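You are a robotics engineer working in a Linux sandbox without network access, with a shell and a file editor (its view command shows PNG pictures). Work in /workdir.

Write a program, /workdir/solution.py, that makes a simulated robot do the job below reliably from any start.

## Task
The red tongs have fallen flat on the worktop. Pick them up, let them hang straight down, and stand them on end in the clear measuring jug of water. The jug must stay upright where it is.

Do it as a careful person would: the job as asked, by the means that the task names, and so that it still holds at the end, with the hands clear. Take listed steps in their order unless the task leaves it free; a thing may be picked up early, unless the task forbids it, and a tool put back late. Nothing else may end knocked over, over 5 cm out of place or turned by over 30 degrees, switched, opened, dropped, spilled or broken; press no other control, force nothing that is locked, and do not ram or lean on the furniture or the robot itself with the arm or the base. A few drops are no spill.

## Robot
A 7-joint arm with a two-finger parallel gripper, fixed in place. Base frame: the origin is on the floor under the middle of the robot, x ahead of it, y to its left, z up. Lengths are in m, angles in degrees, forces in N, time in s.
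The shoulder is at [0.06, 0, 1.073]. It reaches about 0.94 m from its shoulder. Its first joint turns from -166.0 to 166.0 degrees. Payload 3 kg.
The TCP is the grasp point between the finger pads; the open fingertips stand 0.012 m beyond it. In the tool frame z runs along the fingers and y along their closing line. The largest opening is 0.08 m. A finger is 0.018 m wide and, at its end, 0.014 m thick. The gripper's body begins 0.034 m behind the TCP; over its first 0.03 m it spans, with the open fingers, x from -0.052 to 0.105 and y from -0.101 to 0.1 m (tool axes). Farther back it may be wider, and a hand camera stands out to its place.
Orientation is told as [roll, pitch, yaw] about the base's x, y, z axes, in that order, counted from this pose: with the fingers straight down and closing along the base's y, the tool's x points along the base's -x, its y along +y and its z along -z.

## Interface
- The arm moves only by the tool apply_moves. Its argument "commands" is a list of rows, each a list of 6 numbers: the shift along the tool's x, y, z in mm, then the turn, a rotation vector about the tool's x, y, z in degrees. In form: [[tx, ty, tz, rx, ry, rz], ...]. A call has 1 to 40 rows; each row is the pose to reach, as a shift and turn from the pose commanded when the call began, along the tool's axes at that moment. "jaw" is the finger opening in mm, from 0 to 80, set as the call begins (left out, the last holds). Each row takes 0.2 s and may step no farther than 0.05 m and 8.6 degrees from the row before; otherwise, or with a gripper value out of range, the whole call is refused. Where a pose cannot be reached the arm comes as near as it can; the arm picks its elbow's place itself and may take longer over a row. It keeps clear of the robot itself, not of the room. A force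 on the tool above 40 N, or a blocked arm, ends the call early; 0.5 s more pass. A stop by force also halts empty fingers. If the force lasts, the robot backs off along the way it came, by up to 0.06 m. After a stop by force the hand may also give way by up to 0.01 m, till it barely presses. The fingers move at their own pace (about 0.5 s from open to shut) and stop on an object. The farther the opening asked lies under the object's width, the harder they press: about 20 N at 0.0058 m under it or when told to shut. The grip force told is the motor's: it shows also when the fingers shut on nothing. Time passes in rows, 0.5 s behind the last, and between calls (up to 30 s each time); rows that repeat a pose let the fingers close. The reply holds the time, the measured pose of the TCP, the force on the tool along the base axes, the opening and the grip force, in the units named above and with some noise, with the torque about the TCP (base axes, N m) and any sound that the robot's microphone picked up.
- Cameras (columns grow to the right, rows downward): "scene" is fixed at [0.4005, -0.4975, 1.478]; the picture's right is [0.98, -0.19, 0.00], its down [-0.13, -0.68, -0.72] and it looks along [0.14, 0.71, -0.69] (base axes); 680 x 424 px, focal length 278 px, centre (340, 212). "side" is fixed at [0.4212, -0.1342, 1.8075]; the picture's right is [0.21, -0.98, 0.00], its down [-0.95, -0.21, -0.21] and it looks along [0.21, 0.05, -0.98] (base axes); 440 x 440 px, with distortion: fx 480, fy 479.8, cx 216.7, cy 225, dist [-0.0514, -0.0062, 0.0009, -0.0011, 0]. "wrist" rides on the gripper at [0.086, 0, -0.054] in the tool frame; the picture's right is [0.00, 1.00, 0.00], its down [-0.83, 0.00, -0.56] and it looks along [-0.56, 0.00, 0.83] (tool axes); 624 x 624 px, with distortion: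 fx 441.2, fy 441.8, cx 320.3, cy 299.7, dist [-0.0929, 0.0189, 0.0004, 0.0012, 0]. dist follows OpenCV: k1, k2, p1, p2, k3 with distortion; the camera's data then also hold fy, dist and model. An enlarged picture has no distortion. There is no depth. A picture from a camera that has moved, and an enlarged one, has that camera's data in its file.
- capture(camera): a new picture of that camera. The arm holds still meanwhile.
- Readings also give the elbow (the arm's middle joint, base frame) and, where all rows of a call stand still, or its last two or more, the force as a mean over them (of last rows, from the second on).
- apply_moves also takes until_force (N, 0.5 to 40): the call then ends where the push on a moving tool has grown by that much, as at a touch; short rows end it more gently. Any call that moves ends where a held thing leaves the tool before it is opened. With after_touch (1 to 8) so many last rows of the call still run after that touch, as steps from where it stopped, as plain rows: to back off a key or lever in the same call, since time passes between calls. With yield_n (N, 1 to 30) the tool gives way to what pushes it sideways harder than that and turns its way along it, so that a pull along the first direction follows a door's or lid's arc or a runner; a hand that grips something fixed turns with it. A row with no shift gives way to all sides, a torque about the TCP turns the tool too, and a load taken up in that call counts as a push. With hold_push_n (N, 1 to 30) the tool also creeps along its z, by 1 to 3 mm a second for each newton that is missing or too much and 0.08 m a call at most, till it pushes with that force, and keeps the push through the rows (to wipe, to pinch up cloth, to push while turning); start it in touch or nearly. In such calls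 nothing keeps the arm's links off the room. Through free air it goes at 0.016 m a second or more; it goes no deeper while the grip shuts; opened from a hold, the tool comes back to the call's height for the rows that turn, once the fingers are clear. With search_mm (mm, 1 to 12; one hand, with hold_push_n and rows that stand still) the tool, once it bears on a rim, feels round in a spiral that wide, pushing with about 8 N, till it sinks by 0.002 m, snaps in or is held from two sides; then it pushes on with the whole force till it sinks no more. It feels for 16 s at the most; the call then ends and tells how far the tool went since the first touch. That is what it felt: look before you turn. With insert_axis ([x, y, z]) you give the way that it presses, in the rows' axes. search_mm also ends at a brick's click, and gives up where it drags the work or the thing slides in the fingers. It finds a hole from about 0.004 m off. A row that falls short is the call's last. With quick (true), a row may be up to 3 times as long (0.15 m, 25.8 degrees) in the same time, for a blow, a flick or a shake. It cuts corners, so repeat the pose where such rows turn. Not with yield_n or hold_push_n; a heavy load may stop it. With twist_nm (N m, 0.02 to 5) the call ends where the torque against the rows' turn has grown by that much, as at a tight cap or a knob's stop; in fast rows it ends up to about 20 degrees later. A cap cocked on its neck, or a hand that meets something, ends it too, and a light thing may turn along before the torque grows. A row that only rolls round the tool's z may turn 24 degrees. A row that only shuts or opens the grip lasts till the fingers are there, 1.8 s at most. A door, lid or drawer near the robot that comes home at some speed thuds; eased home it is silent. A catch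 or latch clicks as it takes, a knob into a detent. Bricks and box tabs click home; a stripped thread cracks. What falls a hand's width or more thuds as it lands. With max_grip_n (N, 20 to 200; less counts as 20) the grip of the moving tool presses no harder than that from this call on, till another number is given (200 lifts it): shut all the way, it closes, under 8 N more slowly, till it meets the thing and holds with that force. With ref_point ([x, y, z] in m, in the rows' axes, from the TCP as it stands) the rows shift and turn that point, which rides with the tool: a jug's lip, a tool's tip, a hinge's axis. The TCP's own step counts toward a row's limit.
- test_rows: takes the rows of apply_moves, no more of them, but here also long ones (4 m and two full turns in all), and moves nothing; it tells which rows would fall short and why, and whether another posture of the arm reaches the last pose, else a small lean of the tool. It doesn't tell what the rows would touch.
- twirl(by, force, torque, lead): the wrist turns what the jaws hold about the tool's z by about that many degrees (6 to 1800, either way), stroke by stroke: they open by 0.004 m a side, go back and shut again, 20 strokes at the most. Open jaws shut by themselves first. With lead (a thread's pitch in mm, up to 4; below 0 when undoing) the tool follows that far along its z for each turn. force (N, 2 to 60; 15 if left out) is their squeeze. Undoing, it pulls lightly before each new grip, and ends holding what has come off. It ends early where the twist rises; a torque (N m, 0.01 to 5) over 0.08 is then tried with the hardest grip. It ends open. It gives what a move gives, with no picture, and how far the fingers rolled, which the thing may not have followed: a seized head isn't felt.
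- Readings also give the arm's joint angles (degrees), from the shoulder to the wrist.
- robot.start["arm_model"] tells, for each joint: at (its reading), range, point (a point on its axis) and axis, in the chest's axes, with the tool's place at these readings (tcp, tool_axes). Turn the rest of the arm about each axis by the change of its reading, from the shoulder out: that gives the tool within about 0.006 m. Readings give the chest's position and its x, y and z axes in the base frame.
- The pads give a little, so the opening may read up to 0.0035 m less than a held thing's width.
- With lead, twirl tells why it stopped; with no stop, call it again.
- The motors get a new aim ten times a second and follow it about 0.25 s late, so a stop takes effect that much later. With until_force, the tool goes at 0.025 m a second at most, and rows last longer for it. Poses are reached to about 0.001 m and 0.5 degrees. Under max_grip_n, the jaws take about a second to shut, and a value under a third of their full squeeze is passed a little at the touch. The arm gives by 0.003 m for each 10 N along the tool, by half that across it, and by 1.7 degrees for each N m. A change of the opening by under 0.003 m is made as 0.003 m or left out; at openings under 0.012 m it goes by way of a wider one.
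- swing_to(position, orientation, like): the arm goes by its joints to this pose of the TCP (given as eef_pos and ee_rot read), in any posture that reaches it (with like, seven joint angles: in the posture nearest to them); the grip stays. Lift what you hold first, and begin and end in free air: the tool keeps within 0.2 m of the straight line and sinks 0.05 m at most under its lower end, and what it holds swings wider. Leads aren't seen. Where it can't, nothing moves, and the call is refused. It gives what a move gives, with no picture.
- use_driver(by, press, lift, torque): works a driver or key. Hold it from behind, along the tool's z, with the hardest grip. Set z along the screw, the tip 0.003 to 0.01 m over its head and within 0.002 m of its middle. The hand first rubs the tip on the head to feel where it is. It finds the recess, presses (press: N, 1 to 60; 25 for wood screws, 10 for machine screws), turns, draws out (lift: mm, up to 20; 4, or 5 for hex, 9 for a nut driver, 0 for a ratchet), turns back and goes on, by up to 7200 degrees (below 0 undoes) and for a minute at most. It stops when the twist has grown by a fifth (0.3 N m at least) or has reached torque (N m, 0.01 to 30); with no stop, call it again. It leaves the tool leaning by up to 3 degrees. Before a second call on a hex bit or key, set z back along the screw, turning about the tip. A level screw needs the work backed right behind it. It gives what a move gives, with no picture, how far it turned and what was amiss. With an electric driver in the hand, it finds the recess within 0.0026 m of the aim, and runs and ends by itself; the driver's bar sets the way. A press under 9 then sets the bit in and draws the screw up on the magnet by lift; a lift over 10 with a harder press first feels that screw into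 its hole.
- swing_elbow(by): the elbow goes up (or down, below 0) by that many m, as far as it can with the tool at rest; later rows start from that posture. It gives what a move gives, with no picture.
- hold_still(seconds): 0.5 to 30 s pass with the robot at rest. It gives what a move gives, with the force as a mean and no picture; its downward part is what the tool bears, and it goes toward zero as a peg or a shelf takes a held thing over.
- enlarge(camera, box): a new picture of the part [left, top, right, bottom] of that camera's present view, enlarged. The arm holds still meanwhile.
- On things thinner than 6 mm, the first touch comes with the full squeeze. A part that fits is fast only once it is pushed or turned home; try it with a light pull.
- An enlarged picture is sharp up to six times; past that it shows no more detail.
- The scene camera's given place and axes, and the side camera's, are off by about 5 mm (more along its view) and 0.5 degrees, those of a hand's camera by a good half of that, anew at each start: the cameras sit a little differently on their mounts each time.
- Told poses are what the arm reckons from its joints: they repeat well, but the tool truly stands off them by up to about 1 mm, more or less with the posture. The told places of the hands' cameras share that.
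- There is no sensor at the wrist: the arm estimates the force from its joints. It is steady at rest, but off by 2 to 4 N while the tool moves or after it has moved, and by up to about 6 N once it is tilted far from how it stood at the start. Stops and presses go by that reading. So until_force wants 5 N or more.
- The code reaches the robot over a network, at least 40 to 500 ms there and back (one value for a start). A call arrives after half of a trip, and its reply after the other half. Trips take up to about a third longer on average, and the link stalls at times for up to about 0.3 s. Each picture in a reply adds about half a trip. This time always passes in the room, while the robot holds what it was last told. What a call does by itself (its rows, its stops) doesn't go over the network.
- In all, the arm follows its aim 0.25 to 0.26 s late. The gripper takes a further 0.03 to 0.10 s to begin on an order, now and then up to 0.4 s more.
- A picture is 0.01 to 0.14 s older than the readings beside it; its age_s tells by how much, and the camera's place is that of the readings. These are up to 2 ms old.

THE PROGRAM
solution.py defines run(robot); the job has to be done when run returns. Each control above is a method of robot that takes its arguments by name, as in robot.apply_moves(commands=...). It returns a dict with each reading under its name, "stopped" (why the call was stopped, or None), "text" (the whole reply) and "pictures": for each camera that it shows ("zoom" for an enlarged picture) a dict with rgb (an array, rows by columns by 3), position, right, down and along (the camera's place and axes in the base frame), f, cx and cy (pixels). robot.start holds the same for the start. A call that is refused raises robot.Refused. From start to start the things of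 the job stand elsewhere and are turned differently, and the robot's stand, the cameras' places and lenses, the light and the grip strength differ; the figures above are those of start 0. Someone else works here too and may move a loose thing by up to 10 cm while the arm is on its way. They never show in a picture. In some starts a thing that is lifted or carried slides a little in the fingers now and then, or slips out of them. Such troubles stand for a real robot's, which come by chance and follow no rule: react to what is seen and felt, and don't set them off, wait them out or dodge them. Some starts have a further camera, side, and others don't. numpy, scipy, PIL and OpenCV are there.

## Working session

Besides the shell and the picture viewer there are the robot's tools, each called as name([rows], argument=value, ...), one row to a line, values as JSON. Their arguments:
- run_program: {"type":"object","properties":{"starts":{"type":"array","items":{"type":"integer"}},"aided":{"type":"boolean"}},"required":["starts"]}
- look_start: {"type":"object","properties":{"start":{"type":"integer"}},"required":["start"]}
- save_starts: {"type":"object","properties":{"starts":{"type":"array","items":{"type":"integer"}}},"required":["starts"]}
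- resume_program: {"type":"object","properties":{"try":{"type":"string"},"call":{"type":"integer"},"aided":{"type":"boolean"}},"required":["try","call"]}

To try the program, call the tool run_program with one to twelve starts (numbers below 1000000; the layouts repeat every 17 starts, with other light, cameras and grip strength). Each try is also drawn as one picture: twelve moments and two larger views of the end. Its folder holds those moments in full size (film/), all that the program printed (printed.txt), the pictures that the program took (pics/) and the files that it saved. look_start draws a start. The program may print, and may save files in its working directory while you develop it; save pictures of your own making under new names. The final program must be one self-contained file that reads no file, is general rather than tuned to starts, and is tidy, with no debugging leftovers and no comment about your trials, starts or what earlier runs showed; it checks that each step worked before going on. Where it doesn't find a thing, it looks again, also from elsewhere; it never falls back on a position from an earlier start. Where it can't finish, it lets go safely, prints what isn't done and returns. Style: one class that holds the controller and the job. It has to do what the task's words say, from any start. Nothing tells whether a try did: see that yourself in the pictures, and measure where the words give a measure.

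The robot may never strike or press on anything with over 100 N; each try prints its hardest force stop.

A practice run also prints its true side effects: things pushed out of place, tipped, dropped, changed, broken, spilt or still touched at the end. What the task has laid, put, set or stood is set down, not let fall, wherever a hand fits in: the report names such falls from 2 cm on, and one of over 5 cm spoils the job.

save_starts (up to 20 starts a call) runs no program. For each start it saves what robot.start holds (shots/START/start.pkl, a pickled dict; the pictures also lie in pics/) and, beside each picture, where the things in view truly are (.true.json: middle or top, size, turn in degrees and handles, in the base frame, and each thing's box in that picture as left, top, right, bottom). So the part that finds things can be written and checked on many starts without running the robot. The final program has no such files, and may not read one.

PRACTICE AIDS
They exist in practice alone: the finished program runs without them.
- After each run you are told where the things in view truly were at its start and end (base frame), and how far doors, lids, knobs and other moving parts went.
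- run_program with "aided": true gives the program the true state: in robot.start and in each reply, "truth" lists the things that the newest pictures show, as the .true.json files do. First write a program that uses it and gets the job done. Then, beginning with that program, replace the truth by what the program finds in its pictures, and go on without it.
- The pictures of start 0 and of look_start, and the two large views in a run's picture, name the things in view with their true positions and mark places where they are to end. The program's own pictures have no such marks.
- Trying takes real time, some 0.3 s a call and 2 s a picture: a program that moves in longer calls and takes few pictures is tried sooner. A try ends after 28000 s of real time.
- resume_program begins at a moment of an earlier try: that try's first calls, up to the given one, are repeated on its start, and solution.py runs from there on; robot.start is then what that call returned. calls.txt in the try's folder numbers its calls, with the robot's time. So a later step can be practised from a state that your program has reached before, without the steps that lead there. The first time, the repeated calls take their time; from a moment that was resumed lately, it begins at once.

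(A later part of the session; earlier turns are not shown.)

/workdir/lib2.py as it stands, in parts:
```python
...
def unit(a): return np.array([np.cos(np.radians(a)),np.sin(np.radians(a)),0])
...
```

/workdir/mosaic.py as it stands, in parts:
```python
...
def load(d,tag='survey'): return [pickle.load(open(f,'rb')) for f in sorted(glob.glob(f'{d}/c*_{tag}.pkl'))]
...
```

```bash
cd /workdir && ls && cat lib2.py && cat cam.py && cat mosaic.py && cat m.py && ls runs
```

```text
body.py
cam.py
lib.py
lib2.py
m.py
mont.py
mosaic.py
pics
runs
shots
solution.py
start0
v
import numpy as np, cv2, pickle
from scipy.spatial.transform import Rotation as Rot
R0=np.diag([-1.,1.,-1.]); UP=np.array([0,0,1.])
def R_of(e): return Rot.from_euler('xyz',e,degrees=True).as_matrix()@R0
def eul(R): return Rot.from_matrix(R@R0).as_euler('xyz',degrees=True)
def hand(yaw,pitch=0): return Rot.from_euler('yz',[pitch,yaw],degrees=True).as_matrix()@R0
def unit(a): return np.array([np.cos(np.radians(a)),np.sin(np.radians(a)),0])
class B:
    def __init__(s,robot):
        s.r=robot; s.last=robot.start; s.sync(); s.n=0; s.truth={}; s.note(robot.start)
    def note(s,r):
        for t in r.get('truth') or []:
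            if 'centre' in t: s.truth[t['name']]=t
    def sync(s): s.p=np.array(s.last['eef_pos']); s.R=R_of(s.last['ee_rot'])
    def path(s,way,step=0.04,astep=7,hold=0,**kw):
        poses=[]; p,R=s.p,s.R
        for q,Q in way:
            w=Rot.from_matrix(R.T@Q).as_rotvec(); n=int(max(1,np.ceil(np.linalg.norm(q-p)/step),np.ceil(np.degrees(np.linalg.norm(w))/astep)))
            poses+=[(p+(q-p)*k/n,R@Rot.from_rotvec(w*k/n).as_matrix()) for k in range(1,n+1)]; p,R=np.array(q),Q
        poses+=poses[-1:]*hold
        for i in range(0,len(poses),20):
            c=poses[i:i+20]
            rows=[[float(x) for x in np.r_[s.R.T@(q-s.p)*1000,Rot.from_matrix(s.R.T@Q).as_rotvec(degrees=True)]] for q,Q in c]
            s.last=s.r.apply_moves(commands=rows,**kw); s.note(s.last); s.p,s.R=c[-1]
            e=np.linalg.norm(s.p-s.last['eef_pos'])
            if s.last['stopped'] or e>0.008:
                print('STOP',s.last['stopped'],round(e,4),s.last['joint angles'],[l for l in s.last['text'].split('\n') if ':' not in l or 'row' in l]); s.sync(); return False
        return True
    def go(s,p,R=None,**kw): return s.path([(np.array(p,float),s.R if R is None else R)],**kw)
    def swing(s,p,R,**kw):
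        s.last=s.r.swing_to(position=[float(x) for x in p],orientation=[float(x) for x in eul(R)],**kw); s.note(s.last); s.p,s.R=np.array(p),R
    def cap(s,cam,tag):
        r=s.r.capture(camera=cam); s.note(r); pic=dict(r['pictures'][cam])
        pickle.dump(dict(pic=pic,p=s.last['eef_pos'],R=R_of(s.last['ee_rot']),opening=s.last['opening'],truth=dict(s.truth),tag=tag),open(f'c{s.n:03d}_{tag}.pkl','wb')); s.n+=1
        return pic
    def tongs(s):
        t=s.truth['tongs']; d=unit(t['yaw']); l=np.cross(UP,d)
        return np.array(t['centre'])-0.127*d-0.0145*l*(1 if t['tilt']<90 else -1),d,t['yaw']
import numpy as np, cv2, pickle, json
def project(pic,P):
    P=np.asarray(P,float); d=P-np.asarray(pic['position'])
    z=d@np.asarray(pic['along']); x=d@np.asarray(pic['right'])/z; y=d@np.asarray(pic['down'])/z
    if 'dist' in pic:
        k1,k2,p1,p2,k3=pic['dist']; r2=x*x+y*y; g=1+r2*(k1+r2*(k2+r2*k3))
        x,y=x*g+2*p1*x*y+p2*(r2+2*x*x), y*g+p1*(r2+2*y*y)+2*p2*x*y
    return np.stack([pic['f']*x+pic['cx'],pic.get('fy',pic['f'])*y+pic['cy']],-1)
def rect(pic,o,ex,ey,nx,ny,res):
    u,v=np.meshgrid(np.arange(nx)*res,np.arange(ny)*res)
    P=np.asarray(o)+u[...,None]*np.asarray(ex)+v[...,None]*np.asarray(ey)
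    q=project(pic,P).astype(np.float32)
    return cv2.remap(pic['rgb'],q[...,0],q[...,1],cv2.INTER_CUBIC)
def loadpic(f):
    d=json.load(open(f[:-4]+'.json')); d={k:(np.array(v) if isinstance(v,list) else v) for k,v in d.items()}
    d['rgb']=cv2.imread(f)[:,:,::-1].copy(); return d
import sys,glob,pickle,numpy as np,cv2
from cam import *
def load(d,tag='survey'): return [pickle.load(open(f,'rb')) for f in sorted(glob.glob(f'{d}/c*_{tag}.pkl'))]
if __name__=='__main__':
    ims=[]
    for d in sys.argv[1:]:
        ims.append(np.hstack([cv2.resize(c['pic']['rgb'][:,:,::-1],(380,380),interpolation=cv2.INTER_AREA) for c in load(d)]))
    cv2.imwrite('v/a.png',np.vstack(ims))
import sys, cv2, numpy as np
# usage: m.py out cols size files...
out,cols,size=sys.argv[1],int(sys.argv[2]),int(sys.argv[3])
ims=[]
for f in sys.argv[4:]:
    im=cv2.imread(f); s=size/max(im.shape[:2]); im=cv2.resize(im,None,fx=s,fy=s,interpolation=cv2.INTER_AREA if s<1 else cv2.INTER_CUBIC)
    cv2.putText(im,'/'.join(f.split('/')[-3::2])[-28:],(4,14),0,0.45,(0,255,255),1); ims.append(im)
H=max(i.shape[0] for i in ims);W=max(i.shape[1] for i in ims)
M=np.zeros(((len(ims)+cols-1)//cols*H,cols*W,3),np.uint8)
for j,i in enumerate(ims): M[j//cols*H:j//cols*H+i.shape[0],j%cols*W:j%cols*W+i.shape[1]]=i
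cv2.imwrite(out,M)
002_start0
003_start0
004_start0
005_start0
005_start13
005_start17
005_start3
006_start11
006_start4
007_start0
007_start11
007_start15
007_start16
007_start3
008_start0
008_start15
008_start17
008_start20
008_start28
008_start3
009_start17
009_start20
009_start3
010_start16
010_start17
010_start7
011_start16
011_start17
011_start24
011_start33
011_start7
012_start1
012_start12
012_start4
013_start0
013_start10
013_start11
013_start13
013_start14
013_start2
013_start3
013_start5
013_start6
013_start7
013_start8
013_start9
014_start15
014_start16
```

```bash
cd /workdir && cat body.py && ls runs/013_start0 runs/013_start0/pics && cat shots/0/pics/*scene*.true.json | head -c 3000
```

```text
def run(robot):
    b=B(robot); S=np.array([0.06,0,0])
    c=np.array(b.truth['tongs']['centre'])-S; az=np.degrees(np.arctan2(c[1],c[0]))
    cam=robot.start['pictures']['scene']['position']
    b.go(b.p*[1,1,0]+[0,0,1.28])
    for k,a in enumerate(np.round(az/22)*22+np.array([22,0,-22,-44,-66])):
        a=min(a,100)
        p=S+0.62*unit(a)+[0,0,1.28]; R=hand(a+180,34)
        if k==0: b.swing(p,R,like=[float(a),0,0,90,0,50,-180])
        b.go(p,R,hold=2)
        b.cap('wrist','survey')
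runs/013_start0:
c000_survey.pkl
c001_survey.pkl
c002_survey.pkl
c003_survey.pkl
c004_survey.pkl
calls.txt
film
film.png
pics
printed.txt
solution.py

runs/013_start0/pics:
000_scene.json
000_scene.png
000_side.json
000_side.png
000_wrist.json
000_wrist.png
005_wrist.json
005_wrist.png
007_wrist.json
007_wrist.png
010_wrist.json
010_wrist.png
012_wrist.json
012_wrist.png
014_wrist.json
014_wrist.png
{"time_s": 0.0, "things": [{"name": "tongs", "centre": [0.751, 0.059, 0.915], "size": [0.269, 0.045, 0.03], "yaw": 71.0, "tilt": 0, "foot_top_z": [0.9, 0.93], "handles": [[0.754, 0.024, 0.915]], "box": [409, 177, 431, 245]}, {"name": "measuring jug", "centre": [0.632, -0.286, 0.972], "size": [0.173, 0.12, 0.145], "yaw": 5.0, "tilt": 0, "foot_top_z": [0.9, 1.045], "handles": [[0.712, -0.279, 0.98]], "box": [396, 266, 486, 356]}]}
```

```bash
cd /workdir && python3 mosaic.py runs/013_start0 runs/012_start1 runs/013_start2 runs/013_start3 && python3 - <<'E'
import glob,pickle,numpy as np
from mosaic import load
ds=sorted(glob.glob('runs/01[234]_start*'),key=lambda d:int(d.split('start')[1]))
S=np.array([0.06,0,0])
for d in ds:
    cs=load(d); T={}
    for c in cs: T.update(c['truth'])
    t=T['tongs']; j=T.get('measuring jug')
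    from lib2 import unit,UP
    dd=unit(t['yaw']); l=np.cross(UP,dd); h=np.array(t['centre'])-0.127*dd-0.0145*l*(1 if t['tilt']<90 else -1)
    tip=h+0.262*dd
    f=lambda p:(round(float(np.hypot(*(p-S)[:2])),3),round(float(np.degrees(np.arctan2(*(p-S)[1::-1])))))
    jc=np.array(j['centre'])-0.015*unit(j['yaw'])
    az=f(h)[1]
    print(d[5:],'hinge',f(h),'tip',f(tip),'relyaw',(t['yaw']-az+180)%360-180,'jug',f(jc),'jyaw rel',(j['yaw']-f(jc)[1]+180)%360-180,'d hinge-jug',round(np.linalg.norm((h-jc)[:2]),2),'tip-jug',round(np.linalg.norm((tip-jc)[:2]),2),[k for k in T if k not in('tongs','measuring jug')])
E
```

```text
013_start0 hinge (0.667, -6) tip (0.77, 14) relyaw 77.0 jug (0.627, -27) jyaw rel 32.0 d hinge-jug 0.25 tip-jug 0.51 ['pepper bowl', 'stock cube', 'kitchen scale tare button']
012_start1 hinge (0.8, 90) tip (0.641, 73) relyaw -135.0 jug (0.728, 41) jyaw rel -15.0 d hinge-jug 0.64 tip-jug 0.39 ['kitchen scale', 'pepper bowl', 'stock cube', 'oil bowl', 'paprika bowl', 'red pepper half', 'lid', 'sunflower oil bottle', 'kitchen scale tare button', 'air fryer temperature dial', 'air fryer timer dial', 'dial']
013_start2 hinge (0.586, 35) tip (0.683, 12) relyaw -80.0 jug (0.658, -14) jyaw rel 168.0 d hinge-jug 0.51 tip-jug 0.31 ['kitchen scale', 'kitchen scale tare button']
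013_start3 hinge (0.714, 1) tip (0.76, 21) relyaw 90.0 jug (0.662, -12) jyaw rel -113.0 d hinge-jug 0.17 tip-jug 0.42 ['kitchen scale', 'kitchen scale tare button']
012_start4 hinge (0.762, 18) tip (0.515, 10) relyaw -164.0 jug (0.73, -13) jyaw rel -99.0 d hinge-jug 0.41 tip-jug 0.33 ['pepper bowl', 'kitchen scale tare button']
013_start5 hinge (0.743, 102) tip (0.588, 83) relyaw -135.0 jug (0.706, 51) jyaw rel 124.0 d hinge-jug 0.63 tip-jug 0.38 ['kitchen scale tare button', 'kitchen scale', 'dial', 'kitchen timer', 'top pan unit pan drawer', 'pepper bowl', 'oil bowl', 'lid', 'sunflower oil bottle', 'air fryer temperature dial', 'air fryer timer dial']
013_start6 hinge (0.788, 10) tip (0.538, 3) relyaw -166.0 jug (0.725, -19) jyaw rel -143.0 d hinge-jug 0.39 tip-jug 0.31 []
013_start7 hinge (0.76, 31) tip (0.667, 12) relyaw -120.0 jug (0.748, -22) jyaw rel -102.0 d hinge-jug 0.67 tip-jug 0.41 []
013_start8 hinge (0.822, 18) tip (0.573, 24) relyaw 165.0 jug (0.872, -18) jyaw rel 101.0 d hinge-jug 0.52 tip-jug 0.59 []
013_start9 hinge (0.801, 31) tip (0.773, 12) relyaw -106.0 jug (0.723, -9) jyaw rel -71.0 d hinge-jug 0.53 tip-jug 0.28 ['kitchen scale tare button']
013_start10 hinge (0.623, 74) tip (0.404, 57) relyaw -154.0 jug (0.712, 40) jyaw rel -167.0 d hinge-jug 0.39 tip-jug 0.35 ['kitchen scale', 'pepper bowl', 'kitchen scale tare button', 'red pepper half', 'tomato', 'stock cube', 'paprika bowl', 'oil bowl', 'chopping board', 'yellow pepper half', 'salt bowl', 'green pepper half', 'spring onion', 'lid', 'sunflower oil bottle', 'dial', 'kitchen timer']
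013_start11 hinge (0.706, 3) tip (0.567, 24) relyaw 132.0 jug (0.582, -19) jyaw rel 61.0 d hinge-jug 0.28 tip-jug 0.42 ['stock cube', 'pepper bowl', 'red pepper half', 'kitchen scale', 'kitchen scale tare button']
012_start12 hinge (0.674, 0) tip (0.603, 23) relyaw 117.0 jug (0.78, -15) jyaw rel -126.0 d hinge-jug 0.22 tip-jug 0.48 ['kitchen scale tare button']
013_start13 hinge (0.604, 38) tip (0.683, 16) relyaw -84.0 jug (0.638, -21) jyaw rel 124.0 d hinge-jug 0.61 tip-jug 0.42 ['kitchen scale', 'kitchen scale tare button']
013_start14 hinge (0.746, 28) tip (0.789, 9) relyaw -90.0 jug (0.852, -10) jyaw rel 26.0 d hinge-jug 0.53 tip-jug 0.28 []
014_start15 hinge (0.741, 33) tip (0.655, 13) relyaw -119.0 jug (0.639, -25) jyaw rel 10.0 d hinge-jug 0.68 tip-jug 0.42 ['pepper bowl', 'stock cube', 'red pepper half', 'tomato', 'oil bowl', 'paprika bowl', 'kitchen scale tare button', 'kitchen scale']
014_start16 hinge (0.769, 45) tip (0.623, 27) relyaw -132.0 jug (0.636, 12) jyaw rel 63.0 d hinge-jug 0.42 tip-jug 0.17 ['red pepper half', 'stock cube', 'pepper bowl']
```

View /workdir/v/a.png

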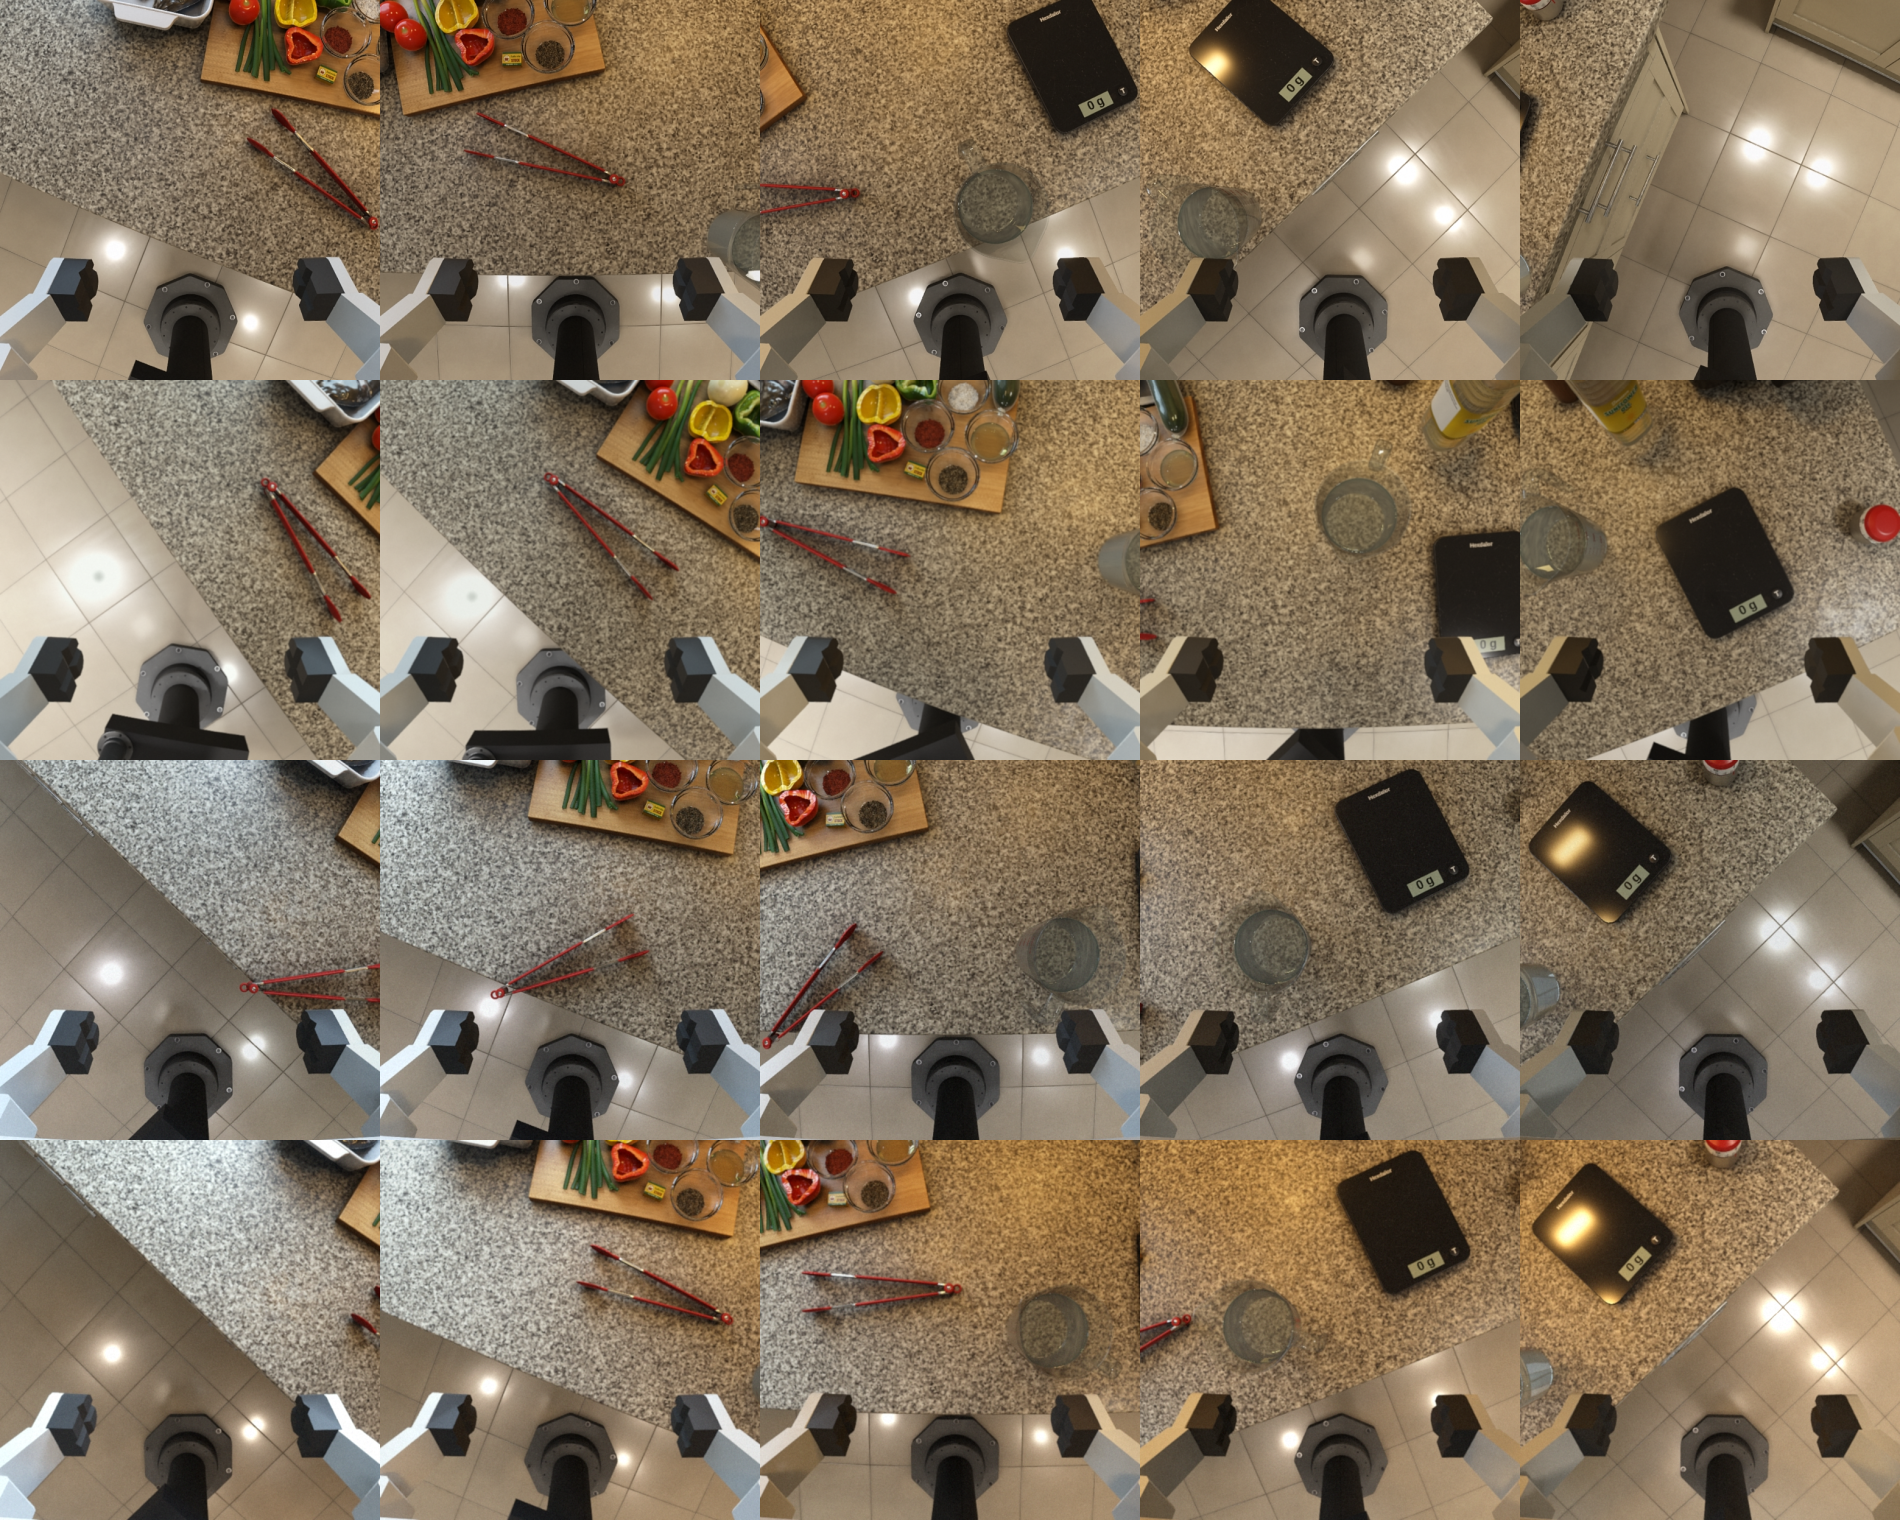

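```bash
cd /workdir && cat > data.py <<'E'
import glob,pickle,numpy as np
from mosaic import load
from lib2 import unit,UP
def surveys():
    ds=sorted(glob.glob('runs/01[234]_start*'),key=lambda d:int(d.split('start')[1]))
    for d in ds:
        cs=load(d); T={}
        for c in cs: T.update(c['truth'])
        t=T['tongs']; j=T.get('measuring jug')
        dd=unit(t['yaw']); l=np.cross(UP,dd); h=np.array(t['centre'])-0.127*dd-0.0145*l*(1 if t['tilt']<90 else -1)
        jc=np.array(j['centre'])-0.015*unit(j['yaw'])
        yield int(d.split('start')[1]),cs,h,t['yaw'],jc,j['yaw'],d
E
python3 - <<'E'
import cv2,numpy as np
from data import *
ims=[]
for n,cs,*_ in surveys():
    pic=cs[0]['pic']; R=cs[0]['R']; p=np.array(cs[0]['p'])
    print(n,np.round(R.T@(pic['position']-p),4),np.round(R.T@pic['along'],3),round(pic['f'],1),round(pic['cx'],1),round(pic['cy'],1),np.round(pic['dist'],3),pic['rgb'].shape)
    if n<6:
        m=np.median([c['pic']['rgb'] for c in cs],0).astype(np.uint8)
        ims.append(cv2.resize(np.hstack([m[400:560,40:190],m[400:560,450:600]])[:,:,::-1],None,fx=2.5,fy=2.5,interpolation=cv2.INTER_CUBIC))
cv2.imwrite('v/a.png',np.vstack([np.hstack(ims[i:i+2]) for i in (0,2,4)]))
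E
```

```text
0 [ 0.0851  0.     -0.0536] [-0.562 -0.001  0.827] 441.2 320.3 299.7 [-0.093  0.019  0.     0.001  0.   ] (624, 624, 3)
1 [ 0.086  -0.0001 -0.053 ] [-0.562 -0.     0.827] 441.2 320.3 299.7 [-0.093  0.019  0.     0.001  0.   ] (624, 624, 3)
2 [ 0.0861  0.0001 -0.0534] [-0.561 -0.001  0.828] 441.2 320.3 299.7 [-0.093  0.019  0.     0.001  0.   ] (624, 624, 3)
3 [ 0.0857  0.0001 -0.0534] [-0.563  0.     0.827] 441.2 320.3 299.7 [-0.093  0.019  0.     0.001  0.   ] (624, 624, 3)
4 [ 0.0857  0.0003 -0.0538] [-0.563 -0.     0.827] 441.2 320.3 299.7 [-0.093  0.019  0.     0.001  0.   ] (624, 624, 3)
5 [ 0.0859 -0.0002 -0.0532] [-0.561 -0.003  0.828] 441.2 320.3 299.7 [-0.093  0.019  0.     0.001  0.   ] (624, 624, 3)
6 [ 0.0856 -0.0002 -0.0538] [-0.561 -0.     0.828] 441.2 320.3 299.7 [-0.093  0.019  0.     0.001  0.   ] (624, 624, 3)
7 [ 0.0851 -0.0001 -0.0536] [-0.562  0.     0.827] 441.2 320.3 299.7 [-0.093  0.019  0.     0.001  0.   ] (624, 624, 3)
8 [ 0.0846  0.     -0.0515] [-0.562  0.001  0.827] 441.2 320.3 299.7 [-0.093  0.019  0.     0.001  0.   ] (624, 624, 3)
9 [ 0.0858 -0.0002 -0.0535] [-0.563  0.     0.827] 441.2 320.3 299.7 [-0.093  0.019  0.     0.001  0.   ] (624, 624, 3)
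10 [ 0.086   0.0001 -0.0533] [-0.563  0.001  0.826] 441.2 320.3 299.7 [-0.093  0.019  0.     0.001  0.   ] (624, 624, 3)
11 [ 0.0859  0.0001 -0.0534] [-0.563 -0.     0.827] 441.2 320.3 299.7 [-0.093  0.019  0.     0.001  0.   ] (624, 624, 3)
12 [ 0.0856 -0.0001 -0.0534] [-0.563 -0.001  0.826] 441.2 320.3 299.7 [-0.093  0.019  0.     0.001  0.   ] (624, 624, 3)
13 [ 0.0861 -0.0004 -0.0533] [-0.561  0.     0.828] 441.2 320.3 299.7 [-0.093  0.019  0.     0.001  0.   ] (624, 624, 3)
14 [ 0.0854  0.0001 -0.0533] [-0.563  0.001  0.827] 441.2 320.3 299.7 [-0.093  0.019  0.     0.001  0.   ] (624, 624, 3)
15 [ 0.0857  0.0002 -0.0535] [-0.562 -0.001  0.827] 441.2 320.3 299.7 [-0.093  0.019  0.     0.001  0.   ] (624, 624, 3)
16 [ 0.0859  0.0002 -0.0536] [-0.562 -0.001  0.827] 441.2 320.3 299.7 [-0.093  0.019  0.     0.001  0.   ] (624, 624, 3)
```

View /workdir/v/a.png

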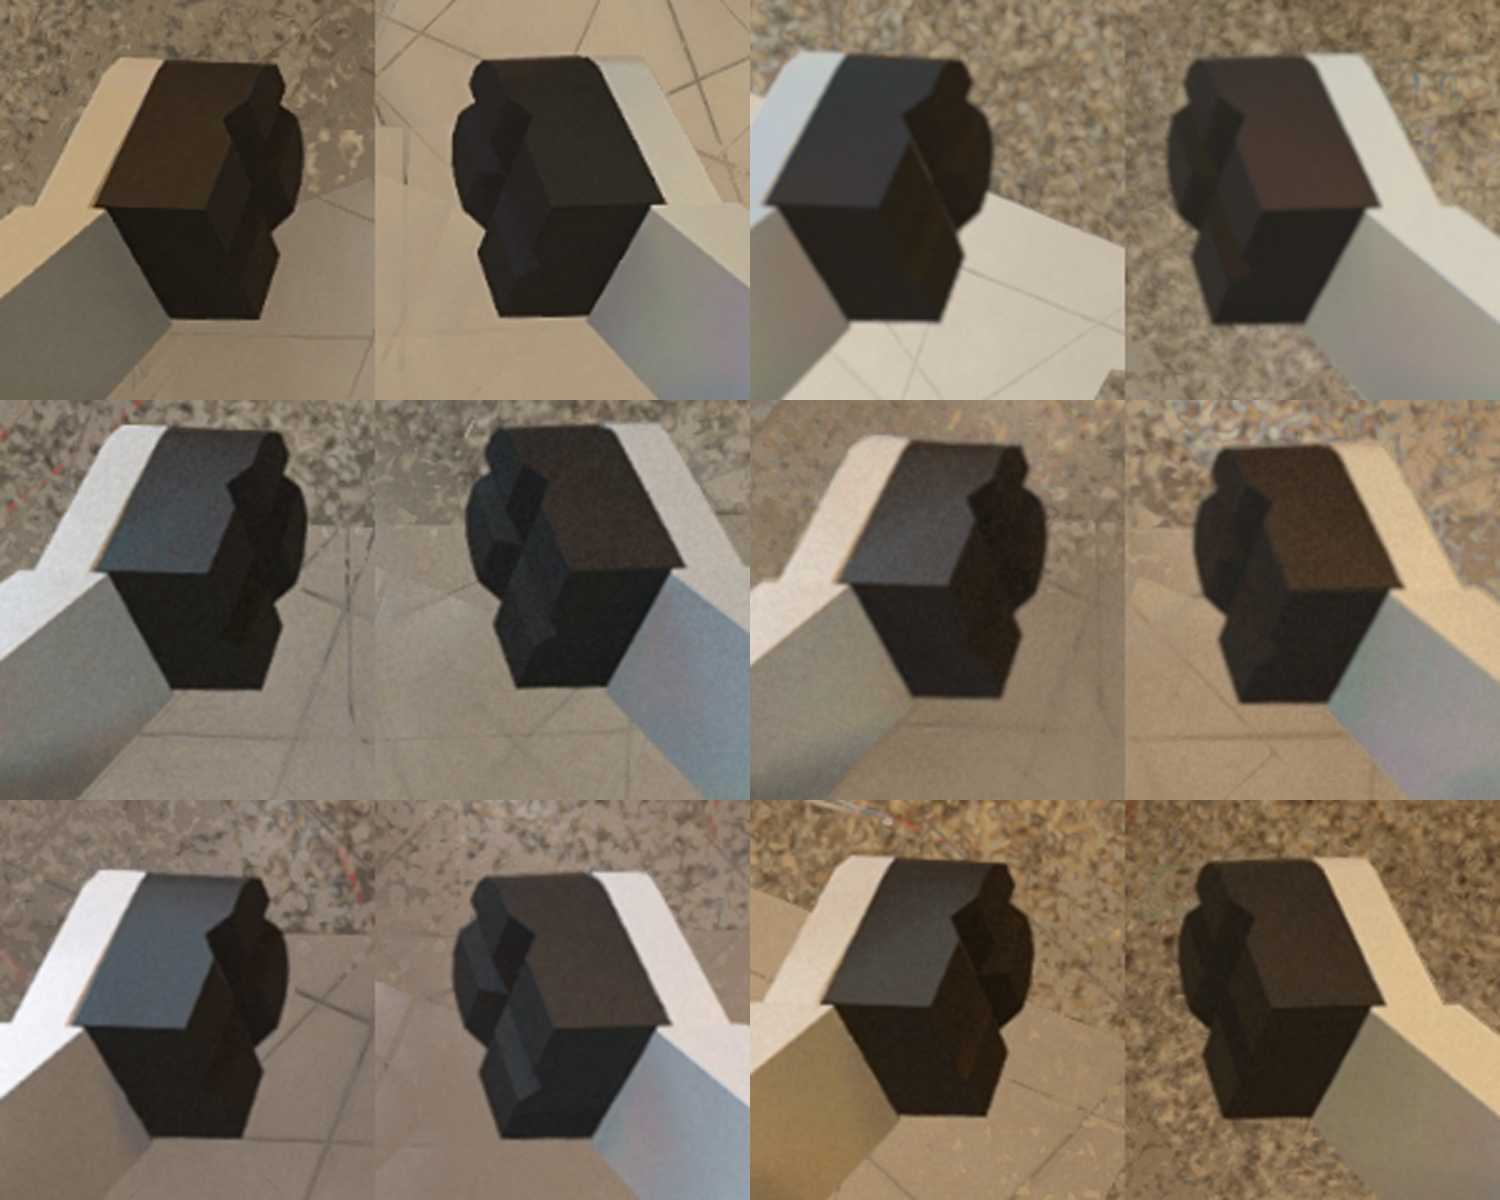

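```bash
cd /workdir && python3 - <<'E'
import cv2,numpy as np,pickle
from data import *
G=[]
for n,cs,*_ in surveys():
    m=np.median([c['pic']['rgb'] for c in cs],0).astype(np.float32)
    G.append(np.log(m.mean(2)+10))
out=[]
for (x0,x1) in ((55,175),(462,582)):
    T=G[0][412:540,x0:x1]; sh=[]; acc=0
    for g in G:
        r=cv2.matchTemplate(g[412-30:540+30,x0-30:x1+30],T,cv2.TM_CCOEFF_NORMED); _,mx,_,l=cv2.minMaxLoc(r)
        sh.append((l[0]-30,l[1]-30))
    sh=np.array(sh); print(sh.T, sh.mean(0), sh.std(0))
    mu=sh.mean(0)
    for g,s in zip(G,sh):
        acc=acc+cv2.warpAffine(g,np.float32([[1,0,mu[0]-s[0]],[0,1,mu[1]-s[1]]]),(624,624))
    a=acc[410:550,x0-5:x1+5]; a=(255*(a-a.min())/(a.max()-a.min())).astype(np.uint8)
    a=cv2.cvtColor(cv2.resize(a,None,fx=6,fy=6,interpolation=cv2.INTER_CUBIC),cv2.COLOR_GRAY2BGR)
    for x in range(x0-5,x1+5):
        if x%10==0: X=int((x-x0+5+.5)*6); cv2.line(a,(X,0),(X,840),(0,160,0),1); cv2.putText(a,str(x),(X+2,12),0,0.4,(0,255,255))
    for y in range(410,550,10): Y=int((y-410+.5)*6); cv2.line(a,(0,Y),(800,Y),(0,160,0),1); cv2.putText(a,str(y),(2,Y+12),0,0.4,(0,255,255))
    out.append(a)
cv2.imwrite('v/a.png',np.hstack(out))
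E
```

```text
[[  0 -28   1  -2  -7  -8  -5 -12   3   9   5 -10   4 -28  18   3  12]
 [  0   0 -12  -8   7  -1   7  14  -7 -15  -2  14  10  21   0  16   5]] [-2.64705882  2.88235294] [11.98990348  9.87499726]
[[  0 -14   7  -4   1 -11   4   4 -24  -1  14  15  -5   2   7   7  12]
 [  0   2 -12  -5   8   1   7  15  -3 -13  -1  15  12  20   0  16   7]] [0.82352941 4.05882353] [9.91870066 9.34609442]
```

View /workdir/v/a.png

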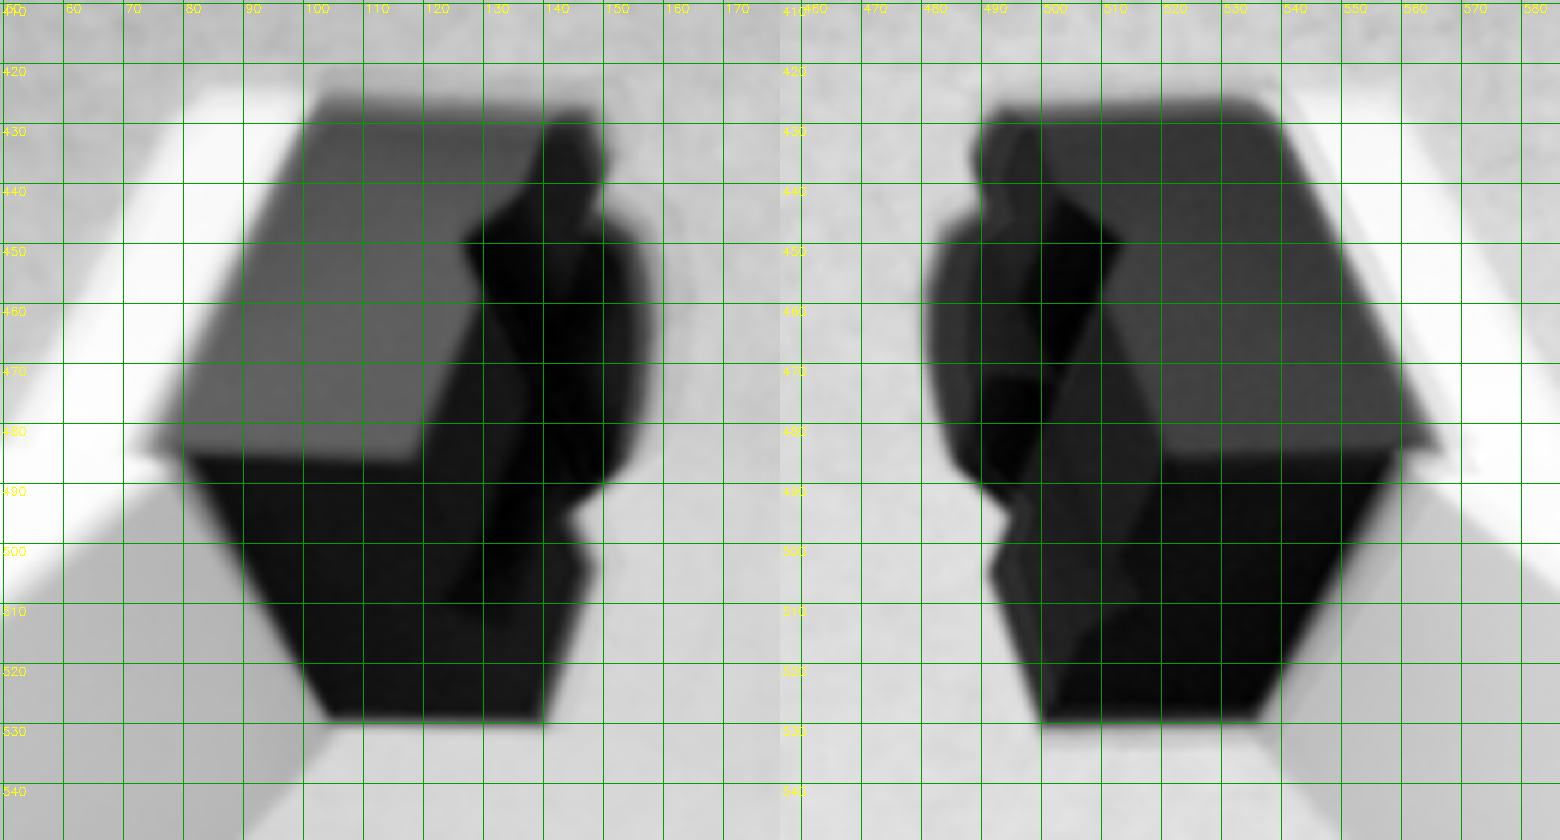

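```bash
cd /workdir && ls runs/002_start0 runs/002_start0/pics runs/003_start0/pics runs/011_start16 runs/011_start16/pics | head -120 | tr '\n' ' '; python3 m.py v/a.png 4 470 $(ls runs/002_start0/pics/*wrist.png runs/002_start0/pics/*zoom.png 2>/dev/null| head -8) $(ls runs/011_start16/pics/*wrist.png | head -4)
```

```text
runs/002_start0: calls.txt film film.png j1.pkl j2.pkl j3.pkl pics printed.txt solution.py t1.pkl  runs/002_start0/pics: 000_scene.json 000_scene.png 000_side.json 000_side.png 000_wrist.json 000_wrist.png 003_wrist.json 003_wrist.png 004_zoom.json 004_zoom.png 007_wrist.json 007_wrist.png 009_wrist.json 009_wrist.png 011_wrist.json 011_wrist.png 013_zoom.json 013_zoom.png 014_zoom.json 014_zoom.png 015_zoom.json 015_zoom.png  runs/003_start0/pics: 000_scene.json 000_scene.png 000_side.json 000_side.png 000_wrist.json 000_wrist.png 002_wrist.json 002_wrist.png 004_wrist.json 004_wrist.png 007_wrist.json 007_wrist.png 009_wrist.json 009_wrist.png 011_wrist.json 011_wrist.png 014_wrist.json 014_wrist.png 016_wrist.json 016_wrist.png 018_wrist.json 018_wrist.png 020_wrist.json 020_wrist.png 024_wrist.json 024_wrist.png 025_scene.json 025_scene.png 027_wrist.json 027_wrist.png 028_scene.json 028_scene.png  runs/011_start16: calls.txt film film.png pics printed.txt solution.py  runs/011_start16/pics: 000_scene.json 000_scene.png 000_side.json 000_side.png 000_wrist.json 000_wrist.png 
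```

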